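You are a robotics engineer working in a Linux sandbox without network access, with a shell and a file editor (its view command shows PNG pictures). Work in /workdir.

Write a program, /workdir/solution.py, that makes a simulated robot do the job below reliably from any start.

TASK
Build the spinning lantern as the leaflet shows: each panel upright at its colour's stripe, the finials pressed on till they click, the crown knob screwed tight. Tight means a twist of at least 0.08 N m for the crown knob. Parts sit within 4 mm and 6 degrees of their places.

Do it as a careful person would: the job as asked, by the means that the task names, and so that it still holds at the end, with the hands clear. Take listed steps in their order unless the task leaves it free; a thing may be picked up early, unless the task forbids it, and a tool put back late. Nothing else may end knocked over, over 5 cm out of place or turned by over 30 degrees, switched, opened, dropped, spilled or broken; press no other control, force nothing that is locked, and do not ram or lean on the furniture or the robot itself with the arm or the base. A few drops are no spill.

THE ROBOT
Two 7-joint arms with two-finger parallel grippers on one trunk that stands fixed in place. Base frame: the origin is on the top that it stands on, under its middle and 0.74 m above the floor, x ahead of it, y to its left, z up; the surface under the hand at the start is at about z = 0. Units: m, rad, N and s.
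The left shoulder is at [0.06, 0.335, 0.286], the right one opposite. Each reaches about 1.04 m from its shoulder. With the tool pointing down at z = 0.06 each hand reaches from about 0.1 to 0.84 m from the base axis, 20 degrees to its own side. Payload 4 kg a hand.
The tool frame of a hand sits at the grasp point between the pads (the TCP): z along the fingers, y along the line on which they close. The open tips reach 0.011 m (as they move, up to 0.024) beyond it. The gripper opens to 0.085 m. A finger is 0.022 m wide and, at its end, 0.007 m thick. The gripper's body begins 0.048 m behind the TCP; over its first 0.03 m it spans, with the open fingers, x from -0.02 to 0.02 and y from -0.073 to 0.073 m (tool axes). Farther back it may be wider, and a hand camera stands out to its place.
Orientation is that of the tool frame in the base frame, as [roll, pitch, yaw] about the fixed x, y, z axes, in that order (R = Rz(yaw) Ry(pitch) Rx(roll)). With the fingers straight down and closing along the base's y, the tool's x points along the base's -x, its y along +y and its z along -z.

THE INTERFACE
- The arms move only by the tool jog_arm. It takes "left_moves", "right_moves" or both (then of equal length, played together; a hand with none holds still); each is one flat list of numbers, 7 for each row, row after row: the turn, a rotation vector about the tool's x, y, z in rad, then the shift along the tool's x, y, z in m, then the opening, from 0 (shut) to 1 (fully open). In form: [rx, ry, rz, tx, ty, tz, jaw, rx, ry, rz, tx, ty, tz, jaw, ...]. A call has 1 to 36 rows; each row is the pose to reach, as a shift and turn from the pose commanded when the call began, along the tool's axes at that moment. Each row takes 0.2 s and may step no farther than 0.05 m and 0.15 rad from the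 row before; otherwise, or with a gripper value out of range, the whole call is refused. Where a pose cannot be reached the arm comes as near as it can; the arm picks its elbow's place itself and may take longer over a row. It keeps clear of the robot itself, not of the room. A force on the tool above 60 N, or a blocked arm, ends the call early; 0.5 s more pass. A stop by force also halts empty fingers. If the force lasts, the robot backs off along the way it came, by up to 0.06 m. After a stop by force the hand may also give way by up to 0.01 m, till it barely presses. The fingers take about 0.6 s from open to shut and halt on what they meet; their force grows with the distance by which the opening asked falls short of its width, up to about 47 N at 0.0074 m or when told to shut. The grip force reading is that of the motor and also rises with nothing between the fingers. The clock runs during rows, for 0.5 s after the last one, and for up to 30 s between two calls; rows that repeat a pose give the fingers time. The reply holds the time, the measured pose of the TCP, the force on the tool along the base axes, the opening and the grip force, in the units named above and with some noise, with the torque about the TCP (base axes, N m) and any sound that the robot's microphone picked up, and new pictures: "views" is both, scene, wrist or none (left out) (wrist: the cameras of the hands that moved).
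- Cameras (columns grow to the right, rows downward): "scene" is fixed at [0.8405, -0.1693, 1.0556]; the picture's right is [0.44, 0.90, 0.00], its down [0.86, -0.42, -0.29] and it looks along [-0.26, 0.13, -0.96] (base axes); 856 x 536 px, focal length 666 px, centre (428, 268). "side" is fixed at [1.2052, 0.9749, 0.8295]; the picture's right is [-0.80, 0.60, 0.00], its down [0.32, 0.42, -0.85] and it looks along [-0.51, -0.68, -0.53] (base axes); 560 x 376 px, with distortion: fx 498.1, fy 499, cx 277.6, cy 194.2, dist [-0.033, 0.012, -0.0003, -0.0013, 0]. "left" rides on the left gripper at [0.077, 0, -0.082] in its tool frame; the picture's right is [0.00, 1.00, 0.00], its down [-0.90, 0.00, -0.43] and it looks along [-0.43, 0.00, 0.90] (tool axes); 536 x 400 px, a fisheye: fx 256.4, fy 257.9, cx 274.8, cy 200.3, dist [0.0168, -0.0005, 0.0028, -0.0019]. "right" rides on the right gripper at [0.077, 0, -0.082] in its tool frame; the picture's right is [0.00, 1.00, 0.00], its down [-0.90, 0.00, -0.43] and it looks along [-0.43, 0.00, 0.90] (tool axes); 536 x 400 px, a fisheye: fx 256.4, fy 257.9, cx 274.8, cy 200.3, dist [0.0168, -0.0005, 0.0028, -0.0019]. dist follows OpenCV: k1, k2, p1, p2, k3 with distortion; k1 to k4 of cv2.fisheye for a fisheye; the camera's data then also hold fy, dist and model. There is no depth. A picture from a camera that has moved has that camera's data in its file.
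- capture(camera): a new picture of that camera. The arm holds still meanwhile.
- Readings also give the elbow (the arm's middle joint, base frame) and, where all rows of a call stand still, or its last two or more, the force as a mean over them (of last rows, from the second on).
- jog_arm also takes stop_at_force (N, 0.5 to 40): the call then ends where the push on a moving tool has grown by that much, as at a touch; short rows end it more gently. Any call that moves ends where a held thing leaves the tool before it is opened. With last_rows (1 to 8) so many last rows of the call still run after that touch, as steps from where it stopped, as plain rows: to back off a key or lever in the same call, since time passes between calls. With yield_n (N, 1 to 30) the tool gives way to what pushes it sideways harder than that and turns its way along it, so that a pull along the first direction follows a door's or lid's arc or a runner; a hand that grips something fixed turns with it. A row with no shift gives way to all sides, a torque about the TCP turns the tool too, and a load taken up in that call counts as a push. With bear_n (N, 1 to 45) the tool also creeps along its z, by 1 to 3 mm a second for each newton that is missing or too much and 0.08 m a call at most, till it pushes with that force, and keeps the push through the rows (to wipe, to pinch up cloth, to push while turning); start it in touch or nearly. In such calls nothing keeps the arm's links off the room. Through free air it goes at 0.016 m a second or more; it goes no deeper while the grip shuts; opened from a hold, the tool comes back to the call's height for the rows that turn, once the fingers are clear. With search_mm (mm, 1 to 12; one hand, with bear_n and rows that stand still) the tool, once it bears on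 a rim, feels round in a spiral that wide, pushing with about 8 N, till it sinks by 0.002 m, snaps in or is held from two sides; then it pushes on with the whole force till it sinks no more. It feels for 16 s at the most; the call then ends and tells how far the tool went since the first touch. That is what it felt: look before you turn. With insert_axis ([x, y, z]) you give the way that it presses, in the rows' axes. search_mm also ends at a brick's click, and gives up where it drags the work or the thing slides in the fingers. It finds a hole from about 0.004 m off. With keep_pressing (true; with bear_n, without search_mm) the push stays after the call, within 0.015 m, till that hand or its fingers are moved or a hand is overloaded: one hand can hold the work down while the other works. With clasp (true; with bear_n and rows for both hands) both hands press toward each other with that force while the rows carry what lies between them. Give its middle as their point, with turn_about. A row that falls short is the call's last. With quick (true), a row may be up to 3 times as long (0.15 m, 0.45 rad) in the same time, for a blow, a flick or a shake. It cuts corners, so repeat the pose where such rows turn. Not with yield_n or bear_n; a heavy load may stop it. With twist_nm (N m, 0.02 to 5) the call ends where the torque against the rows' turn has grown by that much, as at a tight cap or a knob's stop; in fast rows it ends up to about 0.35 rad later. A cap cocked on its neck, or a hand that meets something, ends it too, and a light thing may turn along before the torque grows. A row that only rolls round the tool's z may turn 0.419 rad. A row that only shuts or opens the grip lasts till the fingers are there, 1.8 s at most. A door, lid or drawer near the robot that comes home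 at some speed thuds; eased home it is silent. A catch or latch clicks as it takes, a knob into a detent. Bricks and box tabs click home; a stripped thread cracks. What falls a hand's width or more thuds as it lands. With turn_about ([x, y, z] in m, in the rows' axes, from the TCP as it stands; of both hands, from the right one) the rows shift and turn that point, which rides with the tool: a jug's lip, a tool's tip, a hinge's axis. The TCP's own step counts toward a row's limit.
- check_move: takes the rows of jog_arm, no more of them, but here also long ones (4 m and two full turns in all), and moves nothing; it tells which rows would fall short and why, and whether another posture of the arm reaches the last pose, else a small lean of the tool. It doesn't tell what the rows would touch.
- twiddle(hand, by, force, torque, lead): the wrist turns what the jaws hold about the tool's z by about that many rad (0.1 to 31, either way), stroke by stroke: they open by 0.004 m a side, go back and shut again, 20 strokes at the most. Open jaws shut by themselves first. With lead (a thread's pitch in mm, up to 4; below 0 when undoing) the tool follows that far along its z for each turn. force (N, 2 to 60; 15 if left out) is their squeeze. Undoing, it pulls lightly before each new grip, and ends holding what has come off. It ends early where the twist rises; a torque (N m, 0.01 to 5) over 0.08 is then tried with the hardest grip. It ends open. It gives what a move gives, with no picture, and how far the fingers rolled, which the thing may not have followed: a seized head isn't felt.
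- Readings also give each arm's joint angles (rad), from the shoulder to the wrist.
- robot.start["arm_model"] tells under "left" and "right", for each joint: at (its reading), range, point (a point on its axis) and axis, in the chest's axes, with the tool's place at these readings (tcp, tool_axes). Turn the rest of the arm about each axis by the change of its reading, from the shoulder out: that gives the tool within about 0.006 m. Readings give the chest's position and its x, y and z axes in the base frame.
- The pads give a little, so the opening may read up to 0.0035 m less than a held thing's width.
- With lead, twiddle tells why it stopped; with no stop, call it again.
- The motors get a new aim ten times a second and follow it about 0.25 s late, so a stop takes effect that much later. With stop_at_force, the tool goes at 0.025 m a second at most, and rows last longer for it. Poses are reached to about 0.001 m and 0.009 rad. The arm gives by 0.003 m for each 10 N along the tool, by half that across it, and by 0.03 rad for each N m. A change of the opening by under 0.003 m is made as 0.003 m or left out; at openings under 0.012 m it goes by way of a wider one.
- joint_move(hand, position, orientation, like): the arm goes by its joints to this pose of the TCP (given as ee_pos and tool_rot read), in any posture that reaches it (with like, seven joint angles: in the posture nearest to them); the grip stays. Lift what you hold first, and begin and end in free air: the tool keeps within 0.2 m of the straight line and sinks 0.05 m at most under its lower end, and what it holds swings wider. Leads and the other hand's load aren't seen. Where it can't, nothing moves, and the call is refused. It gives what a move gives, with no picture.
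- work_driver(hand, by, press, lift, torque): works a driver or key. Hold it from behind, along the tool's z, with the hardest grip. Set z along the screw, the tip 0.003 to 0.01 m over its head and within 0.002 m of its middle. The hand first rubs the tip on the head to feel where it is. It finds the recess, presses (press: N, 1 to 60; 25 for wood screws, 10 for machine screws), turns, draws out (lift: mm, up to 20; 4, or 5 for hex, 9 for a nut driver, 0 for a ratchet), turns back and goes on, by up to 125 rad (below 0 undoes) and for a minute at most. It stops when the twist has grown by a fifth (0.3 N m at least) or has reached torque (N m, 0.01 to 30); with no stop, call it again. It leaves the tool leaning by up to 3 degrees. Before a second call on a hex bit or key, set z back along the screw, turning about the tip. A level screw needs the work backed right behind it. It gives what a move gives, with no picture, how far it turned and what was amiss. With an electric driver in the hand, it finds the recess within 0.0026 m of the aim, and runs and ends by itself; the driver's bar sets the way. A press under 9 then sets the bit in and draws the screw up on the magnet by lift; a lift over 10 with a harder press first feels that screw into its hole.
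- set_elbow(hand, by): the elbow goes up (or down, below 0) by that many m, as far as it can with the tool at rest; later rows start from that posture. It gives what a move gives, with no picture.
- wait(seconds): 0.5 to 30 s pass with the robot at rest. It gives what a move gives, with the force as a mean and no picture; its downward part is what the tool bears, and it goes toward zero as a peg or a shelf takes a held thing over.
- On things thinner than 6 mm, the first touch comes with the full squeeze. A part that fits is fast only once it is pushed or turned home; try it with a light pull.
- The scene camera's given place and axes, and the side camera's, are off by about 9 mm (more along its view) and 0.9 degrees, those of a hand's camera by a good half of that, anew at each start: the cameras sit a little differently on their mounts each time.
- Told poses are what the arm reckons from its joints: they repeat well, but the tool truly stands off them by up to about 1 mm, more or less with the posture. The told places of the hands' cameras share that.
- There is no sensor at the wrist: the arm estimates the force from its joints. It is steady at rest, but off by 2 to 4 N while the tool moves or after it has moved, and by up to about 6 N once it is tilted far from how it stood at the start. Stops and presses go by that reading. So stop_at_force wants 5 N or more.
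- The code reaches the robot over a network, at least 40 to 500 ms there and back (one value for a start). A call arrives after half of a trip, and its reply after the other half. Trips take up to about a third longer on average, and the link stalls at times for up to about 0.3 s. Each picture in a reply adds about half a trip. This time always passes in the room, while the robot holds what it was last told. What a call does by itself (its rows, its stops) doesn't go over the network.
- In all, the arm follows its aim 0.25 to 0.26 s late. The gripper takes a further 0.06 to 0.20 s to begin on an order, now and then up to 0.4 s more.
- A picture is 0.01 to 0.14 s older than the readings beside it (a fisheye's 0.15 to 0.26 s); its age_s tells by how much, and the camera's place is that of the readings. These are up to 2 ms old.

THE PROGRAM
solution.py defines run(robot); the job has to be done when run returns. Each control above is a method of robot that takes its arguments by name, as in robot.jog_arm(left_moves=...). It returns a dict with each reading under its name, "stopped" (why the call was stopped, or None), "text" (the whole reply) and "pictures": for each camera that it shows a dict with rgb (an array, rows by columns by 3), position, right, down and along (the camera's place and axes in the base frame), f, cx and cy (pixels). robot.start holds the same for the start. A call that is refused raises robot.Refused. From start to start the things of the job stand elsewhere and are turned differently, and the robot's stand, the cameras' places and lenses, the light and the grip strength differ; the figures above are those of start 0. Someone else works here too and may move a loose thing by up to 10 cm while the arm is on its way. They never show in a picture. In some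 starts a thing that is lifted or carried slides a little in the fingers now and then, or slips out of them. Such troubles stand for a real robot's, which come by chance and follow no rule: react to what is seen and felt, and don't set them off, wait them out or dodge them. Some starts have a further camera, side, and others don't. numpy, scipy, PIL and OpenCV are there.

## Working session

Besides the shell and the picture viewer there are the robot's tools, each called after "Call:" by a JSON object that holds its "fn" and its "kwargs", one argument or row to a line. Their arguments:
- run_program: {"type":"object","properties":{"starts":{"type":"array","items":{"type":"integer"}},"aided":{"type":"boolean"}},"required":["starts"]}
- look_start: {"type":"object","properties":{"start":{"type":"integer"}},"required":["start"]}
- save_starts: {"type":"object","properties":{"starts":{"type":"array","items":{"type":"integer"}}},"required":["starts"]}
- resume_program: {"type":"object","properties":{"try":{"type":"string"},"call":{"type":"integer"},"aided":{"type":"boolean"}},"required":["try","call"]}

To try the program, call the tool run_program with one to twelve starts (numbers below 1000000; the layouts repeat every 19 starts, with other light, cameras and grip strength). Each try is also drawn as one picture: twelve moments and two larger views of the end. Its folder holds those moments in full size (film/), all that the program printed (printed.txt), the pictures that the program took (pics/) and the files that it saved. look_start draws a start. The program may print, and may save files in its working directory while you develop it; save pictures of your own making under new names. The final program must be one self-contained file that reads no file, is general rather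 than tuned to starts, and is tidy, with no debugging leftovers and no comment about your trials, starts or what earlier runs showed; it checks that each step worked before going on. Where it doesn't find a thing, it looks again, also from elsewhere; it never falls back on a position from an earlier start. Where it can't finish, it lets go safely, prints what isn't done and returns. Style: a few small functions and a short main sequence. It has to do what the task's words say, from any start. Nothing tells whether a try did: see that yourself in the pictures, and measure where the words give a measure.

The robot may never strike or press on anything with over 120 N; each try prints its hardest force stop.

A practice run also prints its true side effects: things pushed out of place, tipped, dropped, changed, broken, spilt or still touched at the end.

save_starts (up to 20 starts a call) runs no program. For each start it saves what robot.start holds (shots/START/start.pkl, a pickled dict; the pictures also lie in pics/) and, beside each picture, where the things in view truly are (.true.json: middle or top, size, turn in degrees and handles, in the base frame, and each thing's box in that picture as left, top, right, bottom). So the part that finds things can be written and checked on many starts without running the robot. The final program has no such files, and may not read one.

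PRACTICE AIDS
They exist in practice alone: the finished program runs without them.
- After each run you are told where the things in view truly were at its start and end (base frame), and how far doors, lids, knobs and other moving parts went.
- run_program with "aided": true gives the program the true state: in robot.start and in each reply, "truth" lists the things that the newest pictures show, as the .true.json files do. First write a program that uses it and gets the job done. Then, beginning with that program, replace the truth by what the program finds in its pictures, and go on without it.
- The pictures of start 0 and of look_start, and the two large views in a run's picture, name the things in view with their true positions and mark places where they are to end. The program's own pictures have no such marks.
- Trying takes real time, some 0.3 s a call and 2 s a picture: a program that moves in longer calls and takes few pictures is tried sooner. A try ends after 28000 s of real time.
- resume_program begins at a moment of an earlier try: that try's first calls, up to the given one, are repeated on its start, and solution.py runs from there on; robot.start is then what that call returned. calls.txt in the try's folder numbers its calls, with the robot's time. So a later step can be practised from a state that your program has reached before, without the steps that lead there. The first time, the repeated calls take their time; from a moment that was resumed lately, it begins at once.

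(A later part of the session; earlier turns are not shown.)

```bash
cd /workdir; ls; wc -l src/*.py; cat src/g_job.py
```

```text
__pycache__
dev
pics
runs
shots
solution.py
src
start0
  134 src/a_geom.py
   69 src/b_parts.py
  174 src/c_vision.py
  211 src/c_zfind.py
  171 src/d_arm.py
  256 src/e_bench.py
  249 src/f_plan.py
  496 src/g_job.py
 1760 total


# ---------------------------------------------------------------- picking

class Slip(Exception):
    """A part has left the fingers."""


def check_hold(arm):
    if not arm.holds():
        raise Slip


def has_fallen(thing):
    return thing.part.racked and is_tumbled(thing.part, thing.pose)


def sight(bench, arm, thing):
    """Looks whether a loose thing is still there, and refines its pose."""
    part, view = thing.part, arm.snap().behind(bench.near(thing))
    twist = 0.5 if part is POST else 20
    found = refit([view], part, thing.pose, rise=0.5, twist=twist)
    note_fit('sight', view, part, thing.pose, found)  #DBG
    if found.support < 0.5 or found.count < 20:
        return False
    both = refit([view] + thing.views, part, found.pose, (3, 2, 2), rise=0.5, twist=twist)
    note_fit('both', view, part, thing.pose, both)  #DBG
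    still = np.linalg.norm(Thing(part, both.pose).middle - Thing(part, found.pose).middle) < 4 * MM and both.support > 0.5
    pose, thing.views = (both.pose, thing.views + [view]) if still else (found.pose, [view])
    if not part.period:
        pose = belly_down(pose) if is_lying(thing.pose) else pose @ turn(z=yaw_of(inv(pose) @ thing.pose))
    thing.pose = rested(part, pose)
    return True


def gripped(arm, part, pose, grip):
    """The load of a hand that was to grip a part at the pose. The fingers centre and square it, but only across the line on which they close."""
    error = to_six(inv(arm.pose) @ pose @ grip.pose) * (1, 0, 1, 0, 1, 0)
    return Thing(part, from_six(error) @ inv(grip.hold))


def grab(bench, plan):
    """Grips the thing as planned and draws it steadily up; tells whether the hand has it."""
    arm, thing, part, grip = plan.arm, plan.thing, plan.thing.part, plan.grip
    hand = thing.pose @ grip.pose
    back = unit(UP - hand[2, 1] * hand[:3, 1])
    clear = shift(*back * (min(thing.skin[:, 2].max() - apply(hand, skin(fingers(grip.span)))[:, 2].min(), 0.06) + 20 * MM)) @ hand
    arm.move(at_least(clear, arm.aim) if has_fallen(thing) else clear)
    arm.feel((clear, 5 * MM), (hand, 5 * MM))
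    if arm.pose[2, 3] - hand[2, 3] > 2.5 * MM:
        bench.blocked.append(hand)
    elif arm.take(part, grip.span) or grip.hold is not grip.pose:
        load = gripped(arm, part, thing.pose, grip)
        clear = raised(hand, 0.11) if has_fallen(thing) else clear
        arm.move(clear, step=(4 if has_fallen(thing) else 8) * MM)
        if arm.holds():
            arm.load, arm.source = load, None if has_fallen(thing) else thing.pose
            bench.loose.remove(thing)
            return True
    log('  ! grab failed')  #DBG
    arm.grip(grip.opening)
    arm.move(at_least(clear, raised(arm.aim, 0.01)), step=0.02)
    return False


def let_go(arm, away=np.zeros(3)):
    """Opens the fingers a little and draws them up off the part, keeping away from what is close behind it."""
    rise = arm.held.skin[:, 2].max() - apply(arm.pose, skin(fingers(arm.span)))[:, 2].min() + 25 * MM
    if away.any():
        arm.move(shift(*away * 0.8 * MM) @ arm.aim)
    arm.opening, arm.load = max(arm.span + (9.2 if arm.load.part.flat else 11) * MM, 12.2 * MM), None
    arm.grip(arm.opening)
    aside = shift(*away * 2 * MM) @ arm.aim
    arm.move(aside, raised(aside, rise), step=0.02)


def set_down(bench, arm, goal):
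    """Sets the held part down outside the lantern."""
    part, hand = arm.load.part, goal @ inv(arm.load.pose)
    bench.travel(arm, raised(hand, 0.02))
    check_hold(arm)
    arm.feel((raised(hand, 8 * MM), 5 * MM), (raised(hand, -4 * MM), 1.5 * MM), force=6)
    log('   stood at %.1f' % ((arm.pose - hand)[2, 3] * 1e3))  #DBG
    let_go(arm)
    if abs(tilt_of(goal) - ROCK) < DEG:
        goal = shift(*apply(goal, (-part.width / 2, 0, 0)) + unit(goal[:3, 0] * (1, 1, 0)) * part.width / 2)
    bench.loose.append(Thing(part, goal))


def put_back(bench, arm):
    """Sets the held part down where it stood, or else on a free spot as it hangs."""
    held = arm.held
    aside = shift(*free_spots(bench, held)[0][:3, 3] - (*held.middle[:2], held.skin[:, 2].min())) @ held.pose
    set_down(bench, arm, aside if arm.source is None else arm.source)


def drag(bench, plan):
    """Drags a panel that lies flat as planned, and finds it again."""
    arm, thing = plan.arm, plan.thing
    hand, step = thing.pose @ plan.grip.pose, (Thing(thing.part, plan.goal).middle - thing.middle) * (1, 1, 0)
    log('DRAG', arm.name, 'cost %.2f' % plan.cost, step * 1e3)  #DBG
    arm.opening = 0
    bench.travel(arm, raised(hand, 0.03))
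    arm.feel((raised(hand, 6 * MM), 5 * MM), (raised(hand, -8 * MM), 1.5 * MM), force=6)
    arm.play(arm.path(arm.aim, shift(*step + 6 * MM * unit(step)) @ arm.aim, 6 * MM), bear_n=6)
    arm.move(raised(arm.aim, 0.04))
    bench.loose.remove(thing)
    for after in bench.look_for(thing.part, thing.middle + step):
        if (after.middle - thing.middle) @ step < 0.4 * step @ step:
            bench.snags.append(unit(step))


def plan_pick(bench, things, goal):
    """Long parts that have fallen come first, as they may be in the way, and small ones that lie come last."""
    for thing in things:
        thing.pose = belly_down(thing.pose) if is_lying(thing.pose) and not thing.part.period else thing.pose
    return (cheapest(plan_salvage(bench, thing, thing.pose) for thing in things if has_fallen(thing))
            or cheapest(plan_carry(bench, thing, goal) for thing in things if not is_lying(thing.pose))
            or cheapest(plan_stand(bench, thing) for thing in things))


def pick(bench, part, goal):
    """Takes a part of the kind in the way that suits the goal, righting it first if it lies; gives the plan."""
    fresh = []
    for _ in range(14):
        plan = plan_pick(bench, [thing for thing in bench.loose if thing.part is part] or bench.look_for(part), goal)
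        if not plan:
            raise Trouble(f"no {part.name} was found")
        arm, thing = plan.arm, plan.thing
        log('PICK', part.name, arm.name, 'cost %.2f' % plan.cost, 'grip', s6(plan.grip.pose), 'open %.0f own %.1f' % (plan.grip.opening * 1e3, plan.grip.cost), 'hold', s6(plan.grip.hold), 'at', s6(thing.pose), 'goal', plan.goal is not None and s6(plan.goal))  #DBG
        if has_fallen(thing) and plan.cost > 1.5 * AWKWARD:
            dragging = plan_drag(bench, thing) if part.flat and abs(thing.pose[2, 0]) > 0.97 else None
            if dragging and dragging.cost < plan.cost - 1:
                drag(bench, dragging)
                continue
            if plan.cost > 3 * AWKWARD:
                raise Trouble(f"the {part.name} lies where it can't be gripped")
        arm.opening = plan.grip.opening
        bench.travel(arm, raised(thing.pose @ plan.grip.pose, 0.045 if is_lying(thing.pose) else part.size[2] - part.tips + 0.03))
        if not sight(bench, arm, thing) and thing not in fresh:
            log('  ! not sighted')  #DBG
            bench.loose.remove(thing)
            fresh = bench.look_for(part, thing.middle)
            continue
        fresh = []
        if grab(bench, plan):
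            if has_fallen(thing):
                return regrip(bench, arm, goal)
            if not is_lying(thing.pose):
                return plan
            set_down(bench, arm, plan.goal)
    raise Trouble(f"the {part.name} could not be picked up")


# ---------------------------------------------------------------- passing a fallen part from hand to hand

def find_load(bench, arm):
    """Has the other hand look how a part sits in the fingers, from a rough guess."""
    watcher, held = bench.other(arm), arm.held
    bench.travel(watcher, plan_watch(watcher, [arm.aim], held.middle))
    views = [bench.snap(eye).behind(bench.loose + bench.built) for eye in (arm, watcher)]
    check_hold(arm)
    pads = arm.pose @ shift(z=finger_reach(arm.gap) - PINCH)
    starts = [pads @ shift(aside, 0, out) @ turn(y=swing * DEG) @ inv(pads) @ held.pose
              for aside, out, swing in product((0, -0.012, 0.012), (0, 0.012), (0, -8, 8, -18, 18, -30, 30))]
    best = max((fit(views, held.part.solids, start, (6, 0.5, 6, 1, 6, 1), (10, 7, 4, 3), pads) for start in starts), key=lambda found: found.support)
    found = fit(views, held.part.solids, right_way_up(views[1:], held.part, best.pose), (3, 0.5, 3, 1, 3, 1), (3, 2, 2), pads)
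    for view in views: note_fit('shown', view, held.part, held.pose, found)  #DBG
    log('   in hand change', s6(inv(pads) @ found.pose @ inv(held.pose) @ pads))  #DBG
    if found.support > 0.35:
        arm.load.pose = inv(arm.pose) @ found.pose


def hand_over(bench, giver, plan):
    """Passes the load to the other hand; gives the arm that has it afterwards."""
    taker, held = plan.arm, giver.held
    hand, taker.opening = held.pose @ plan.grip.pose, plan.grip.opening + 4 * MM
    log('HANDOVER to', taker.name, 'cost %.2f' % plan.cost, 'grip', s6(plan.grip.pose), 'hand', s6(hand @ DOWN))  #DBG
    bench.travel(taker, hand @ shift(z=-BACK_OFF - 0.01))
    taker.move(hand @ shift(z=-0.07))
    if not taker.play(taker.path(taker.aim, hand, 5 * MM), stop_at_force=8) and taker.take(held.part, plan.grip.span):
        taker.load, taker.source, giver.load = gripped(taker, held.part, held.pose, plan.grip), None, None
        giver, taker = taker, giver
    taker.grip(taker.span + PLAY)
    taker.move(taker.aim @ shift(z=-BACK_OFF), step=0.015)
    check_hold(giver)
    return giver


def regrip(bench, arm, goal):
    """Passes a part that was picked up anyhow from hand to hand, till one holds it as the goal needs; gives the plan."""
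    for _ in range(5):
        plan = plan_handover(bench, arm, goal)
        bench.travel(arm, plan.goal @ inv(arm.load.pose))
        check_hold(arm)
        find_load(bench, arm)
        if plan_fitting(bench, arm, goal).cost > AWKWARD:
            plan = plan_handover(bench, arm, goal, [arm.held.pose])
            arm = hand_over(bench, arm, plan) if plan.cost < 2 * AWKWARD else arm
        plan = plan_fitting(bench, arm, goal)
        log('   fitting cost %.2f' % plan.cost)  #DBG
        if plan.cost <= AWKWARD:
            return plan
    raise Trouble(f"the {plan.thing.part.name} could not be taken the right way up")


# ---------------------------------------------------------------- measuring at the lantern

def needs_watcher(part):
    """Tells whether the part stands so far out of the fingers that the other hand's camera can see how it hangs."""
    return part.size.max() > 0.05


def look(bench, arm, watched):
    """The hands' pictures of the lantern. The first updates its pose, and the other is brought in line with that."""
    base = inv(bench.plinth.pose)
    model = [Solid(apply(base @ thing.pose, solid.points), solid.tint) for thing in bench.built for solid in thing.part.solids]
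    views, lined_up = [], []
    for eye in [arm, bench.other(arm)][:1 + watched]:
        view = bench.snap(eye)
        views.append(view.behind(bench.loose + ([arm.held] if arm.load else [])))
        found = fit([view], model, shift(*bench.plinth.pose[:2, 3]) @ turn(z=yaw_of(bench.plinth.pose)), (2, 2, 0.3, 0.05, 0.05, 1.5))
        note_fit('lantern', view, PLINTH, bench.plinth.pose, found)  #DBG
        if found.support > 0.4 and found.count > 60:
            if lined_up:
                view.pose = bench.plinth.pose @ inv(found.pose) @ view.pose
            else:
                bench.move_lantern(found.pose)
            lined_up.append(view)
    if not lined_up:
        follow_plinth(bench, views)
    return views


def follow_plinth(bench, views):
    """Finds the plinth again after it has been moved."""
    places = likely_places(views, PLINTH, around(bench.plinth.middle, 0.14), 2)
    found = max((refit(views, PLINTH, place, (14, 12, 8, 6, 4, 3, 2)) for place in places), key=lambda found: found.support, default=None)
    log('  ! lantern not seen', found and (s6(found.pose), found.support, found.count))  #DBG
    if found and found.support > 0.5 and found.count > 100:
        bench.move_lantern(found.pose)


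def fit_load(bench, arm, views):
    """Finds how the part sits in the fingers: it may have slid down and swung about the pads."""
    part, pose = arm.load.part, arm.held.pose
    views = [view.behind(bench.built) for view in views]
    pads = upright(arm.pose @ shift(z=finger_reach(arm.gap) - PINCH))
    slack = np.array((1.5, 0.4, 2, 0.4, 2, 0.4) if needs_watcher(part) else (0.15, 0.4, 2, 0.4, 0.8, 0.4))
    swings = [pads @ turn(y=angle * DEG) @ inv(pads) for angle in ((0, -5, 5) if part.size[2] > 0.1 else (0,))]
    starts = [raised(swing @ pose, -drop) for drop in np.arange(0, part.size[2] - part.tips, 6 * MM) for swing in swings]
    fits = [fit(views, part.solids, start, 1.4 * slack, (6, 4, 3), pads) for start in starts]
    best = max(fits, key=lambda found: found.support + 0.03 * (found is fits[0]))
    found = fit(views, part.solids, best.pose, slack, (3, 2, 2), pads)
    for view in views: note_fit('load', view, part, pose, found)  #DBG
    log('   in hand change', s6(inv(pads) @ found.pose @ inv(pose) @ pads), 'first %.2f' % fits[0].support)  #DBG
    if found.support > 0.35:
        arm.load.pose = inv(arm.pose) @ found.pose


def host_offset(bench, arm, views, seat):
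    """How far the tops of the seat's hosts stand off their places."""
    offsets = []
    for host in (host.thing for host in seat.hosts):
        top, screens = (0, 0, host.part.size[2]), bench.near(host) + [arm.held]
        found = fit([view.behind(screens) for view in views], host.part.solids, host.pose, (0.8, 0.8, 0.3, 0.7, 0.7, 2), (6, 4, 3, 2, 2))
        for view in views: note_fit('host', view, host.part, host.pose, found)  #DBG
        offsets.append((apply(found.pose, top) - apply(host.pose, top)) * (found.support > 0.4 and found.count > 15))
    log('   offsets', (np.array(offsets) * 1e3).round(1).tolist())  #DBG
    return np.mean(offsets, axis=0) * (1, 1, 0) if offsets else np.zeros(3)


def is_seated(thing, pose):
    """Tells whether a thing that was found at the pose is where it belongs."""
    error = inv(thing.pose) @ pose
    return np.linalg.norm(error[:3, 3]) < 3.5 * MM and tilt_of(error) < 5 * DEG


def shows_seated(bench, views, thing):
    found = fit([view.behind(bench.near(thing)) for view in views], thing.part.solids, thing.pose, (1.5, 1.5, 1.5, 1.5, 1.5, 2))
    for view in views: note_fit('placed', view, thing.part, thing.pose, found)  #DBG
    return found.support > 0.4 and found.count > 12 and is_seated(thing, found.pose)


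# ---------------------------------------------------------------- placing

NUDGES = [np.zeros(3)] * 2 + [apply(turn(z=(start + way) * DEG), (radius * MM, 0, 0)) for radius, start in ((1.2, 0), (2.1, 30)) for way in (0, 180, 60, 240, 120, 300)]
THREAD, PITCH = 5.8 * MM, 1 * MM  # how far the knob goes down its thread, in all and in one turn
THREAD_TURN = 2 * np.pi * THREAD / PITCH


class Seat:
    """A part's place on the plinth. entry is how far above it the part meets what guides it: the hosts, or else the plinth."""

    def __init__(self, part, pose, entry, hosts=()):
        self.part, self.pose, self.entry, self.hosts, self.thing = part, pose, entry * MM, hosts, None


def post_watcher(bench, arm, seat, home):
    """Brings the free hand's camera to bear on the mouth of the seat, if there is a way."""
    watcher, mouth = bench.other(arm), apply(bench.plinth.pose @ seat.pose, (0, 0, seat.entry + 0.01))
    with suppress(Trouble):
        bench.travel(watcher, plan_watch(watcher, [arm.aim, raised(home, seat.entry), home], mouth))


def lower(arm, home, entry, offset):
    """Lowers the part through the mouth of its seat, which stands off by the offset, till it touches down."""
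    mouth = shift(*offset) @ raised(home, entry)
    level = max(arm.aim[2, 3], mouth[2, 3] + 16 * MM)
    arm.move(*[raised(pose, level - pose[2, 3]) for pose in (arm.aim, mouth)], raised(mouth, 16 * MM))
    arm.feel((raised(mouth, 6 * MM), 5 * MM), (raised(mouth, -6 * MM), 2 * MM), (raised(home, 5 * MM), 5 * MM), (raised(home, -7 * MM), 2 * MM))
    log('   height %.1f' % ((arm.pose - home)[2, 3] * 1e3), 'lateral', (arm.pose - home)[:2, 3] * 1e3)  #DBG
    check_hold(arm)


def insert(bench, plan, seat):
    """Brings the held part into its seat; tells whether it sits there. It draws the part back and measures anew when it catches."""
    arm, spot, watched = plan.arm, inv(bench.plinth.pose) @ plan.goal, needs_watcher(seat.part)

    def home():
        return bench.plinth.pose @ spot @ inv(arm.load.pose)

    def is_home():
        return (arm.pose - home())[2, 3] < min(3 * MM, seat.entry / 2)

    for nudge in NUDGES:
        bench.travel(arm, shift(*unit(home()[:3, 0] * (1, 1, 0)) * -0.035) @ raised(home(), seat.entry + 0.02))
        check_hold(arm)
        if watched:
            post_watcher(bench, arm, seat, home())
        views = look(bench, arm, watched)
        check_hold(arm)
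        fit_load(bench, arm, views)
        arm.heard = ""
        lower(arm, home(), seat.entry, host_offset(bench, arm, views, seat) + nudge)
        if not is_home():
            fit_load(bench, arm, look(bench, arm, watched))
            log('  ! caught; now height %.1f' % ((arm.pose - home())[2, 3] * 1e3))  #DBG
        if is_home():
            return True
        arm.move(raised(arm.aim, max(0, (home() - arm.aim)[2, 3] + seat.entry) + 16 * MM), step=8 * MM)
    return False


def click_finial(arm, finial):
    """Presses on the finial's tip with the shut fingers, harder each time, till it clicks."""
    arm.grip(0)
    tip = apply(finial.pose, (0, 0, FINIAL.size[2]))
    hand = shift(*(tip - apply(arm.aim, (0, 0, finger_reach(0))))) @ arm.aim
    inward = unit((arm.shoulder - tip) * (1, 1, 0))
    for forces in ((16, 24, 32, 40), (40, 15)):
        if "snap" not in arm.heard:
            arm.move(raised(hand, 8 * MM))
            arm.feel((raised(hand, -6 * MM), 2 * MM))
            log('   tip at %.1f' % ((arm.pose - hand)[2, 3] * 1e3))  #DBG
        for force in forces:
            if "snap" not in arm.heard:
                arm.feel((shift(*(0.15 * inward - UP) * 0.04) @ arm.aim, 2.5 * MM), force=force)
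    arm.move(raised(hand, 25 * MM))
    finial.pose = raised(finial.pose, -1.3 * MM)
    return "snap" in arm.heard


def screw_knob(bench, arm):
    """Turns the knob down its thread; tells whether it came tight, and not long before the thread's end."""
    rolled = 0
    while rolled < 2 * THREAD_TURN:
        reply = bench.robot.twiddle(hand=arm.name, by=31, force=30, torque=0.13, lead=PITCH / MM)
        reason, rolled = arm.read(reply), rolled + max(1, reply["fingers rolled"])
        arm.aim, arm.opening = arm.pose, arm.gap
        st(arm, 'twiddle', True)  #DBG
        if reason:
            return "torque" in reason and rolled > THREAD_TURN / 2
    return False


def confirm(bench, arm, thing):
    """Looks whether a thing sits in its place under the hand, if need be from two more sides."""
    if np.linalg.norm(arm.pose[:2, 3] - thing.middle[:2]) > 0.08:
        return False
    for aside in (None, 0.05, -0.1):
        if aside:
            bench.travel(arm, raised(upright(arm.aim), 0.01) @ shift(y=aside))
        if shows_seated(bench, look(bench, arm, needs_watcher(thing.part)), thing):
            return True
    log('  ! not confirmed')  #DBG
    return False


def is_in_place(bench, arm, thing, felt):
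    """Tells whether a part that the hand has let go sits in its place. If that can't be seen, and it lies nowhere else, the feel counts."""
    spot, bench.doubtful = arm.pose[:3, 3], [thing]
    seen = confirm(bench, arm, thing)
    strays = [] if seen else bench.look_for(thing.part, spot)
    bench.doubtful = []
    for stray in strays:
        if is_seated(thing, stray.pose):
            bench.loose.remove(stray)
            return True
    return seen or (felt and not strays)


def centre_vane(bench, vane):
    """A brush of the fingers can leave the spindle leaning in its hole; this draws it upright by the vane wheel's hub."""
    for _ in range(3):
        plan = plan_carry(bench, vane, vane.pose)
        arm, arm.opening = plan.arm, plan.grip.opening
        bench.travel(arm, raised(vane.pose @ plan.grip.pose, 0.07))
        view = look(bench, arm, watched=False)[0].behind(bench.near(vane))
        found = fit([view], VANE.solids, vane.pose, (5, 5, 0.3, 1, 1, 1), (12, 9, 6, 4, 3, 2, 2))
        note_fit('vane', view, VANE, vane.pose, found)  #DBG
        offset, hand = (found.pose - vane.pose)[:2, 3], vane.pose @ plan.grip.pose
        if found.support < 0.4 or np.linalg.norm(offset) < 2.5 * MM:
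            return
        arm.move(shift(*offset, 0.03) @ hand)
        if not arm.feel((shift(*offset) @ hand, 5 * MM)) and arm.take(VANE, VANE.width):
            arm.move(hand, step=2 * MM)
        arm.grip(plan.grip.opening)
        arm.move(raised(arm.aim, 0.04), step=0.02)
    print("Not done: the spindle leans")


def mount(bench, seat):
    """Fetches a part for the seat and fits it, beginning again if it slips out or won't go in."""
    save_state(bench, seat)  #DBG
    part = seat.part
    for _ in range(5):
        fast = False
        try:
            plan = pick(bench, part, bench.plinth.pose @ seat.pose)
            arm = plan.arm
            if not insert(bench, plan, seat):
                log('  ! put back')  #DBG
                put_back(bench, arm)
                continue
            fast = part is not KNOB or screw_knob(bench, arm)
            let_go(arm, (bench.plinth.pose @ seat.pose)[:3, 0] * part.flat)
        except Slip:
            arm = next(arm for arm in bench.arms if arm.load)
            log('SLIP', part.name, s6(arm.pose))  #DBG
            arm.load = None
            arm.grip(arm.span + PLAY)
        screwed = part is KNOB and fast
        thing = Thing(part, raised(bench.plinth.pose @ seat.pose, -THREAD * screwed))
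        if screwed or is_in_place(bench, arm, thing, fast):
            seat.thing = thing
            bench.built.append(thing)
            if part is FINIAL and not click_finial(arm, thing):
                print("Not done: a finial did not click")
            if part is KNOB and not fast:
                print("Not done: the crown knob is not tight")
            return
    raise Trouble(f"the {part.name} could not be fitted")


# ---------------------------------------------------------------- the leaflet

def leaflet(bench):
    """The seats in the leaflet's order; of like parts, the one farthest from the left shoulder comes first."""
    corners = sorted(CORNERS, key=lambda corner: -np.linalg.norm(apply(bench.plinth.pose, np.r_[corner, 0] * MM) - bench.arms[1].shoulder))
    lights = [Seat(LIGHT, shift(x * MM, 0, 18 * MM), 8) for x in (28, -28)]
    spindle = Seat(SPINDLE, shift(z=8.5 * MM), 17.5)
    drum = Seat(DRUM, shift(z=71 * MM), 56.5, [spindle])
    vane = Seat(VANE, shift(z=111 * MM), 16.5, [drum])
    posts = [Seat(POST, shift(x * MM, y * MM, 10 * MM), 16) for x, y in corners]
    panels = [Seat(part, STRIPES[tint] @ shift(55 * MM, 0, 26 * MM), 110.5, [post for post in posts if post.pose[:3, 3] @ STRIPES[tint][:3, 0] > 0])
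              for tint, part in PANELS.items()]
    roof = Seat(ROOF, shift(z=136.3 * MM), 16, posts)
    finials = [Seat(FINIAL, raised(post.pose, 132.5 * MM), 10, [post]) for post in posts]
    return [*lights, spindle, drum, vane, *posts, *panels, roof, *finials, Seat(KNOB, shift(z=156.2 * MM + THREAD), 4.3, [roof])]


def build(bench):
    bench.survey()
    for seat in leaflet(bench):
        if seat.part is ROOF:
            centre_vane(bench, next(thing for thing in bench.built if thing.part is VANE))
        mount(bench, seat)


def clear_hands(bench):
    for arm in bench.arms:
        if arm.load:
            with suppress(Slip):
                put_back(bench, arm)
            arm.load = None
    bench.park()


def run(robot):
    bench = Bench(robot)
    for job in (build, clear_hands):
        try:
            job(bench)
        except (Trouble, robot.Refused) as trouble:
            print("Not done:", trouble)
```

```bash
cd /workdir; cat /tmp/ed.py; cat dev/build.sh
```

```text
def sub(f,a,b,n=1):
    f='/workdir/'+f; s=open(f).read(); assert s.count(a)>=1,(f,a); assert n!=1 or s.count(a)==1,(f,a,s.count(a)); open(f,'w').write(s.replace(a,b))
def between(f,a,b,new):
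    f='/workdir/'+f; s=open(f).read(); i=s.index(a); j=s.index(b,i+1) if b else len(s); open(f,'w').write(s[:i]+new+s[j:])
#!/bin/bash
# usage: build.sh [extra files appended] ; build.sh final
cd /workdir
if [ "$1" = final ]; then cat src/*.py | grep -v '#DBG$' > solution.py; else cat src/*.py "$@" > solution.py; fi
python3 -m py_compile solution.py && wc -l solution.py
```

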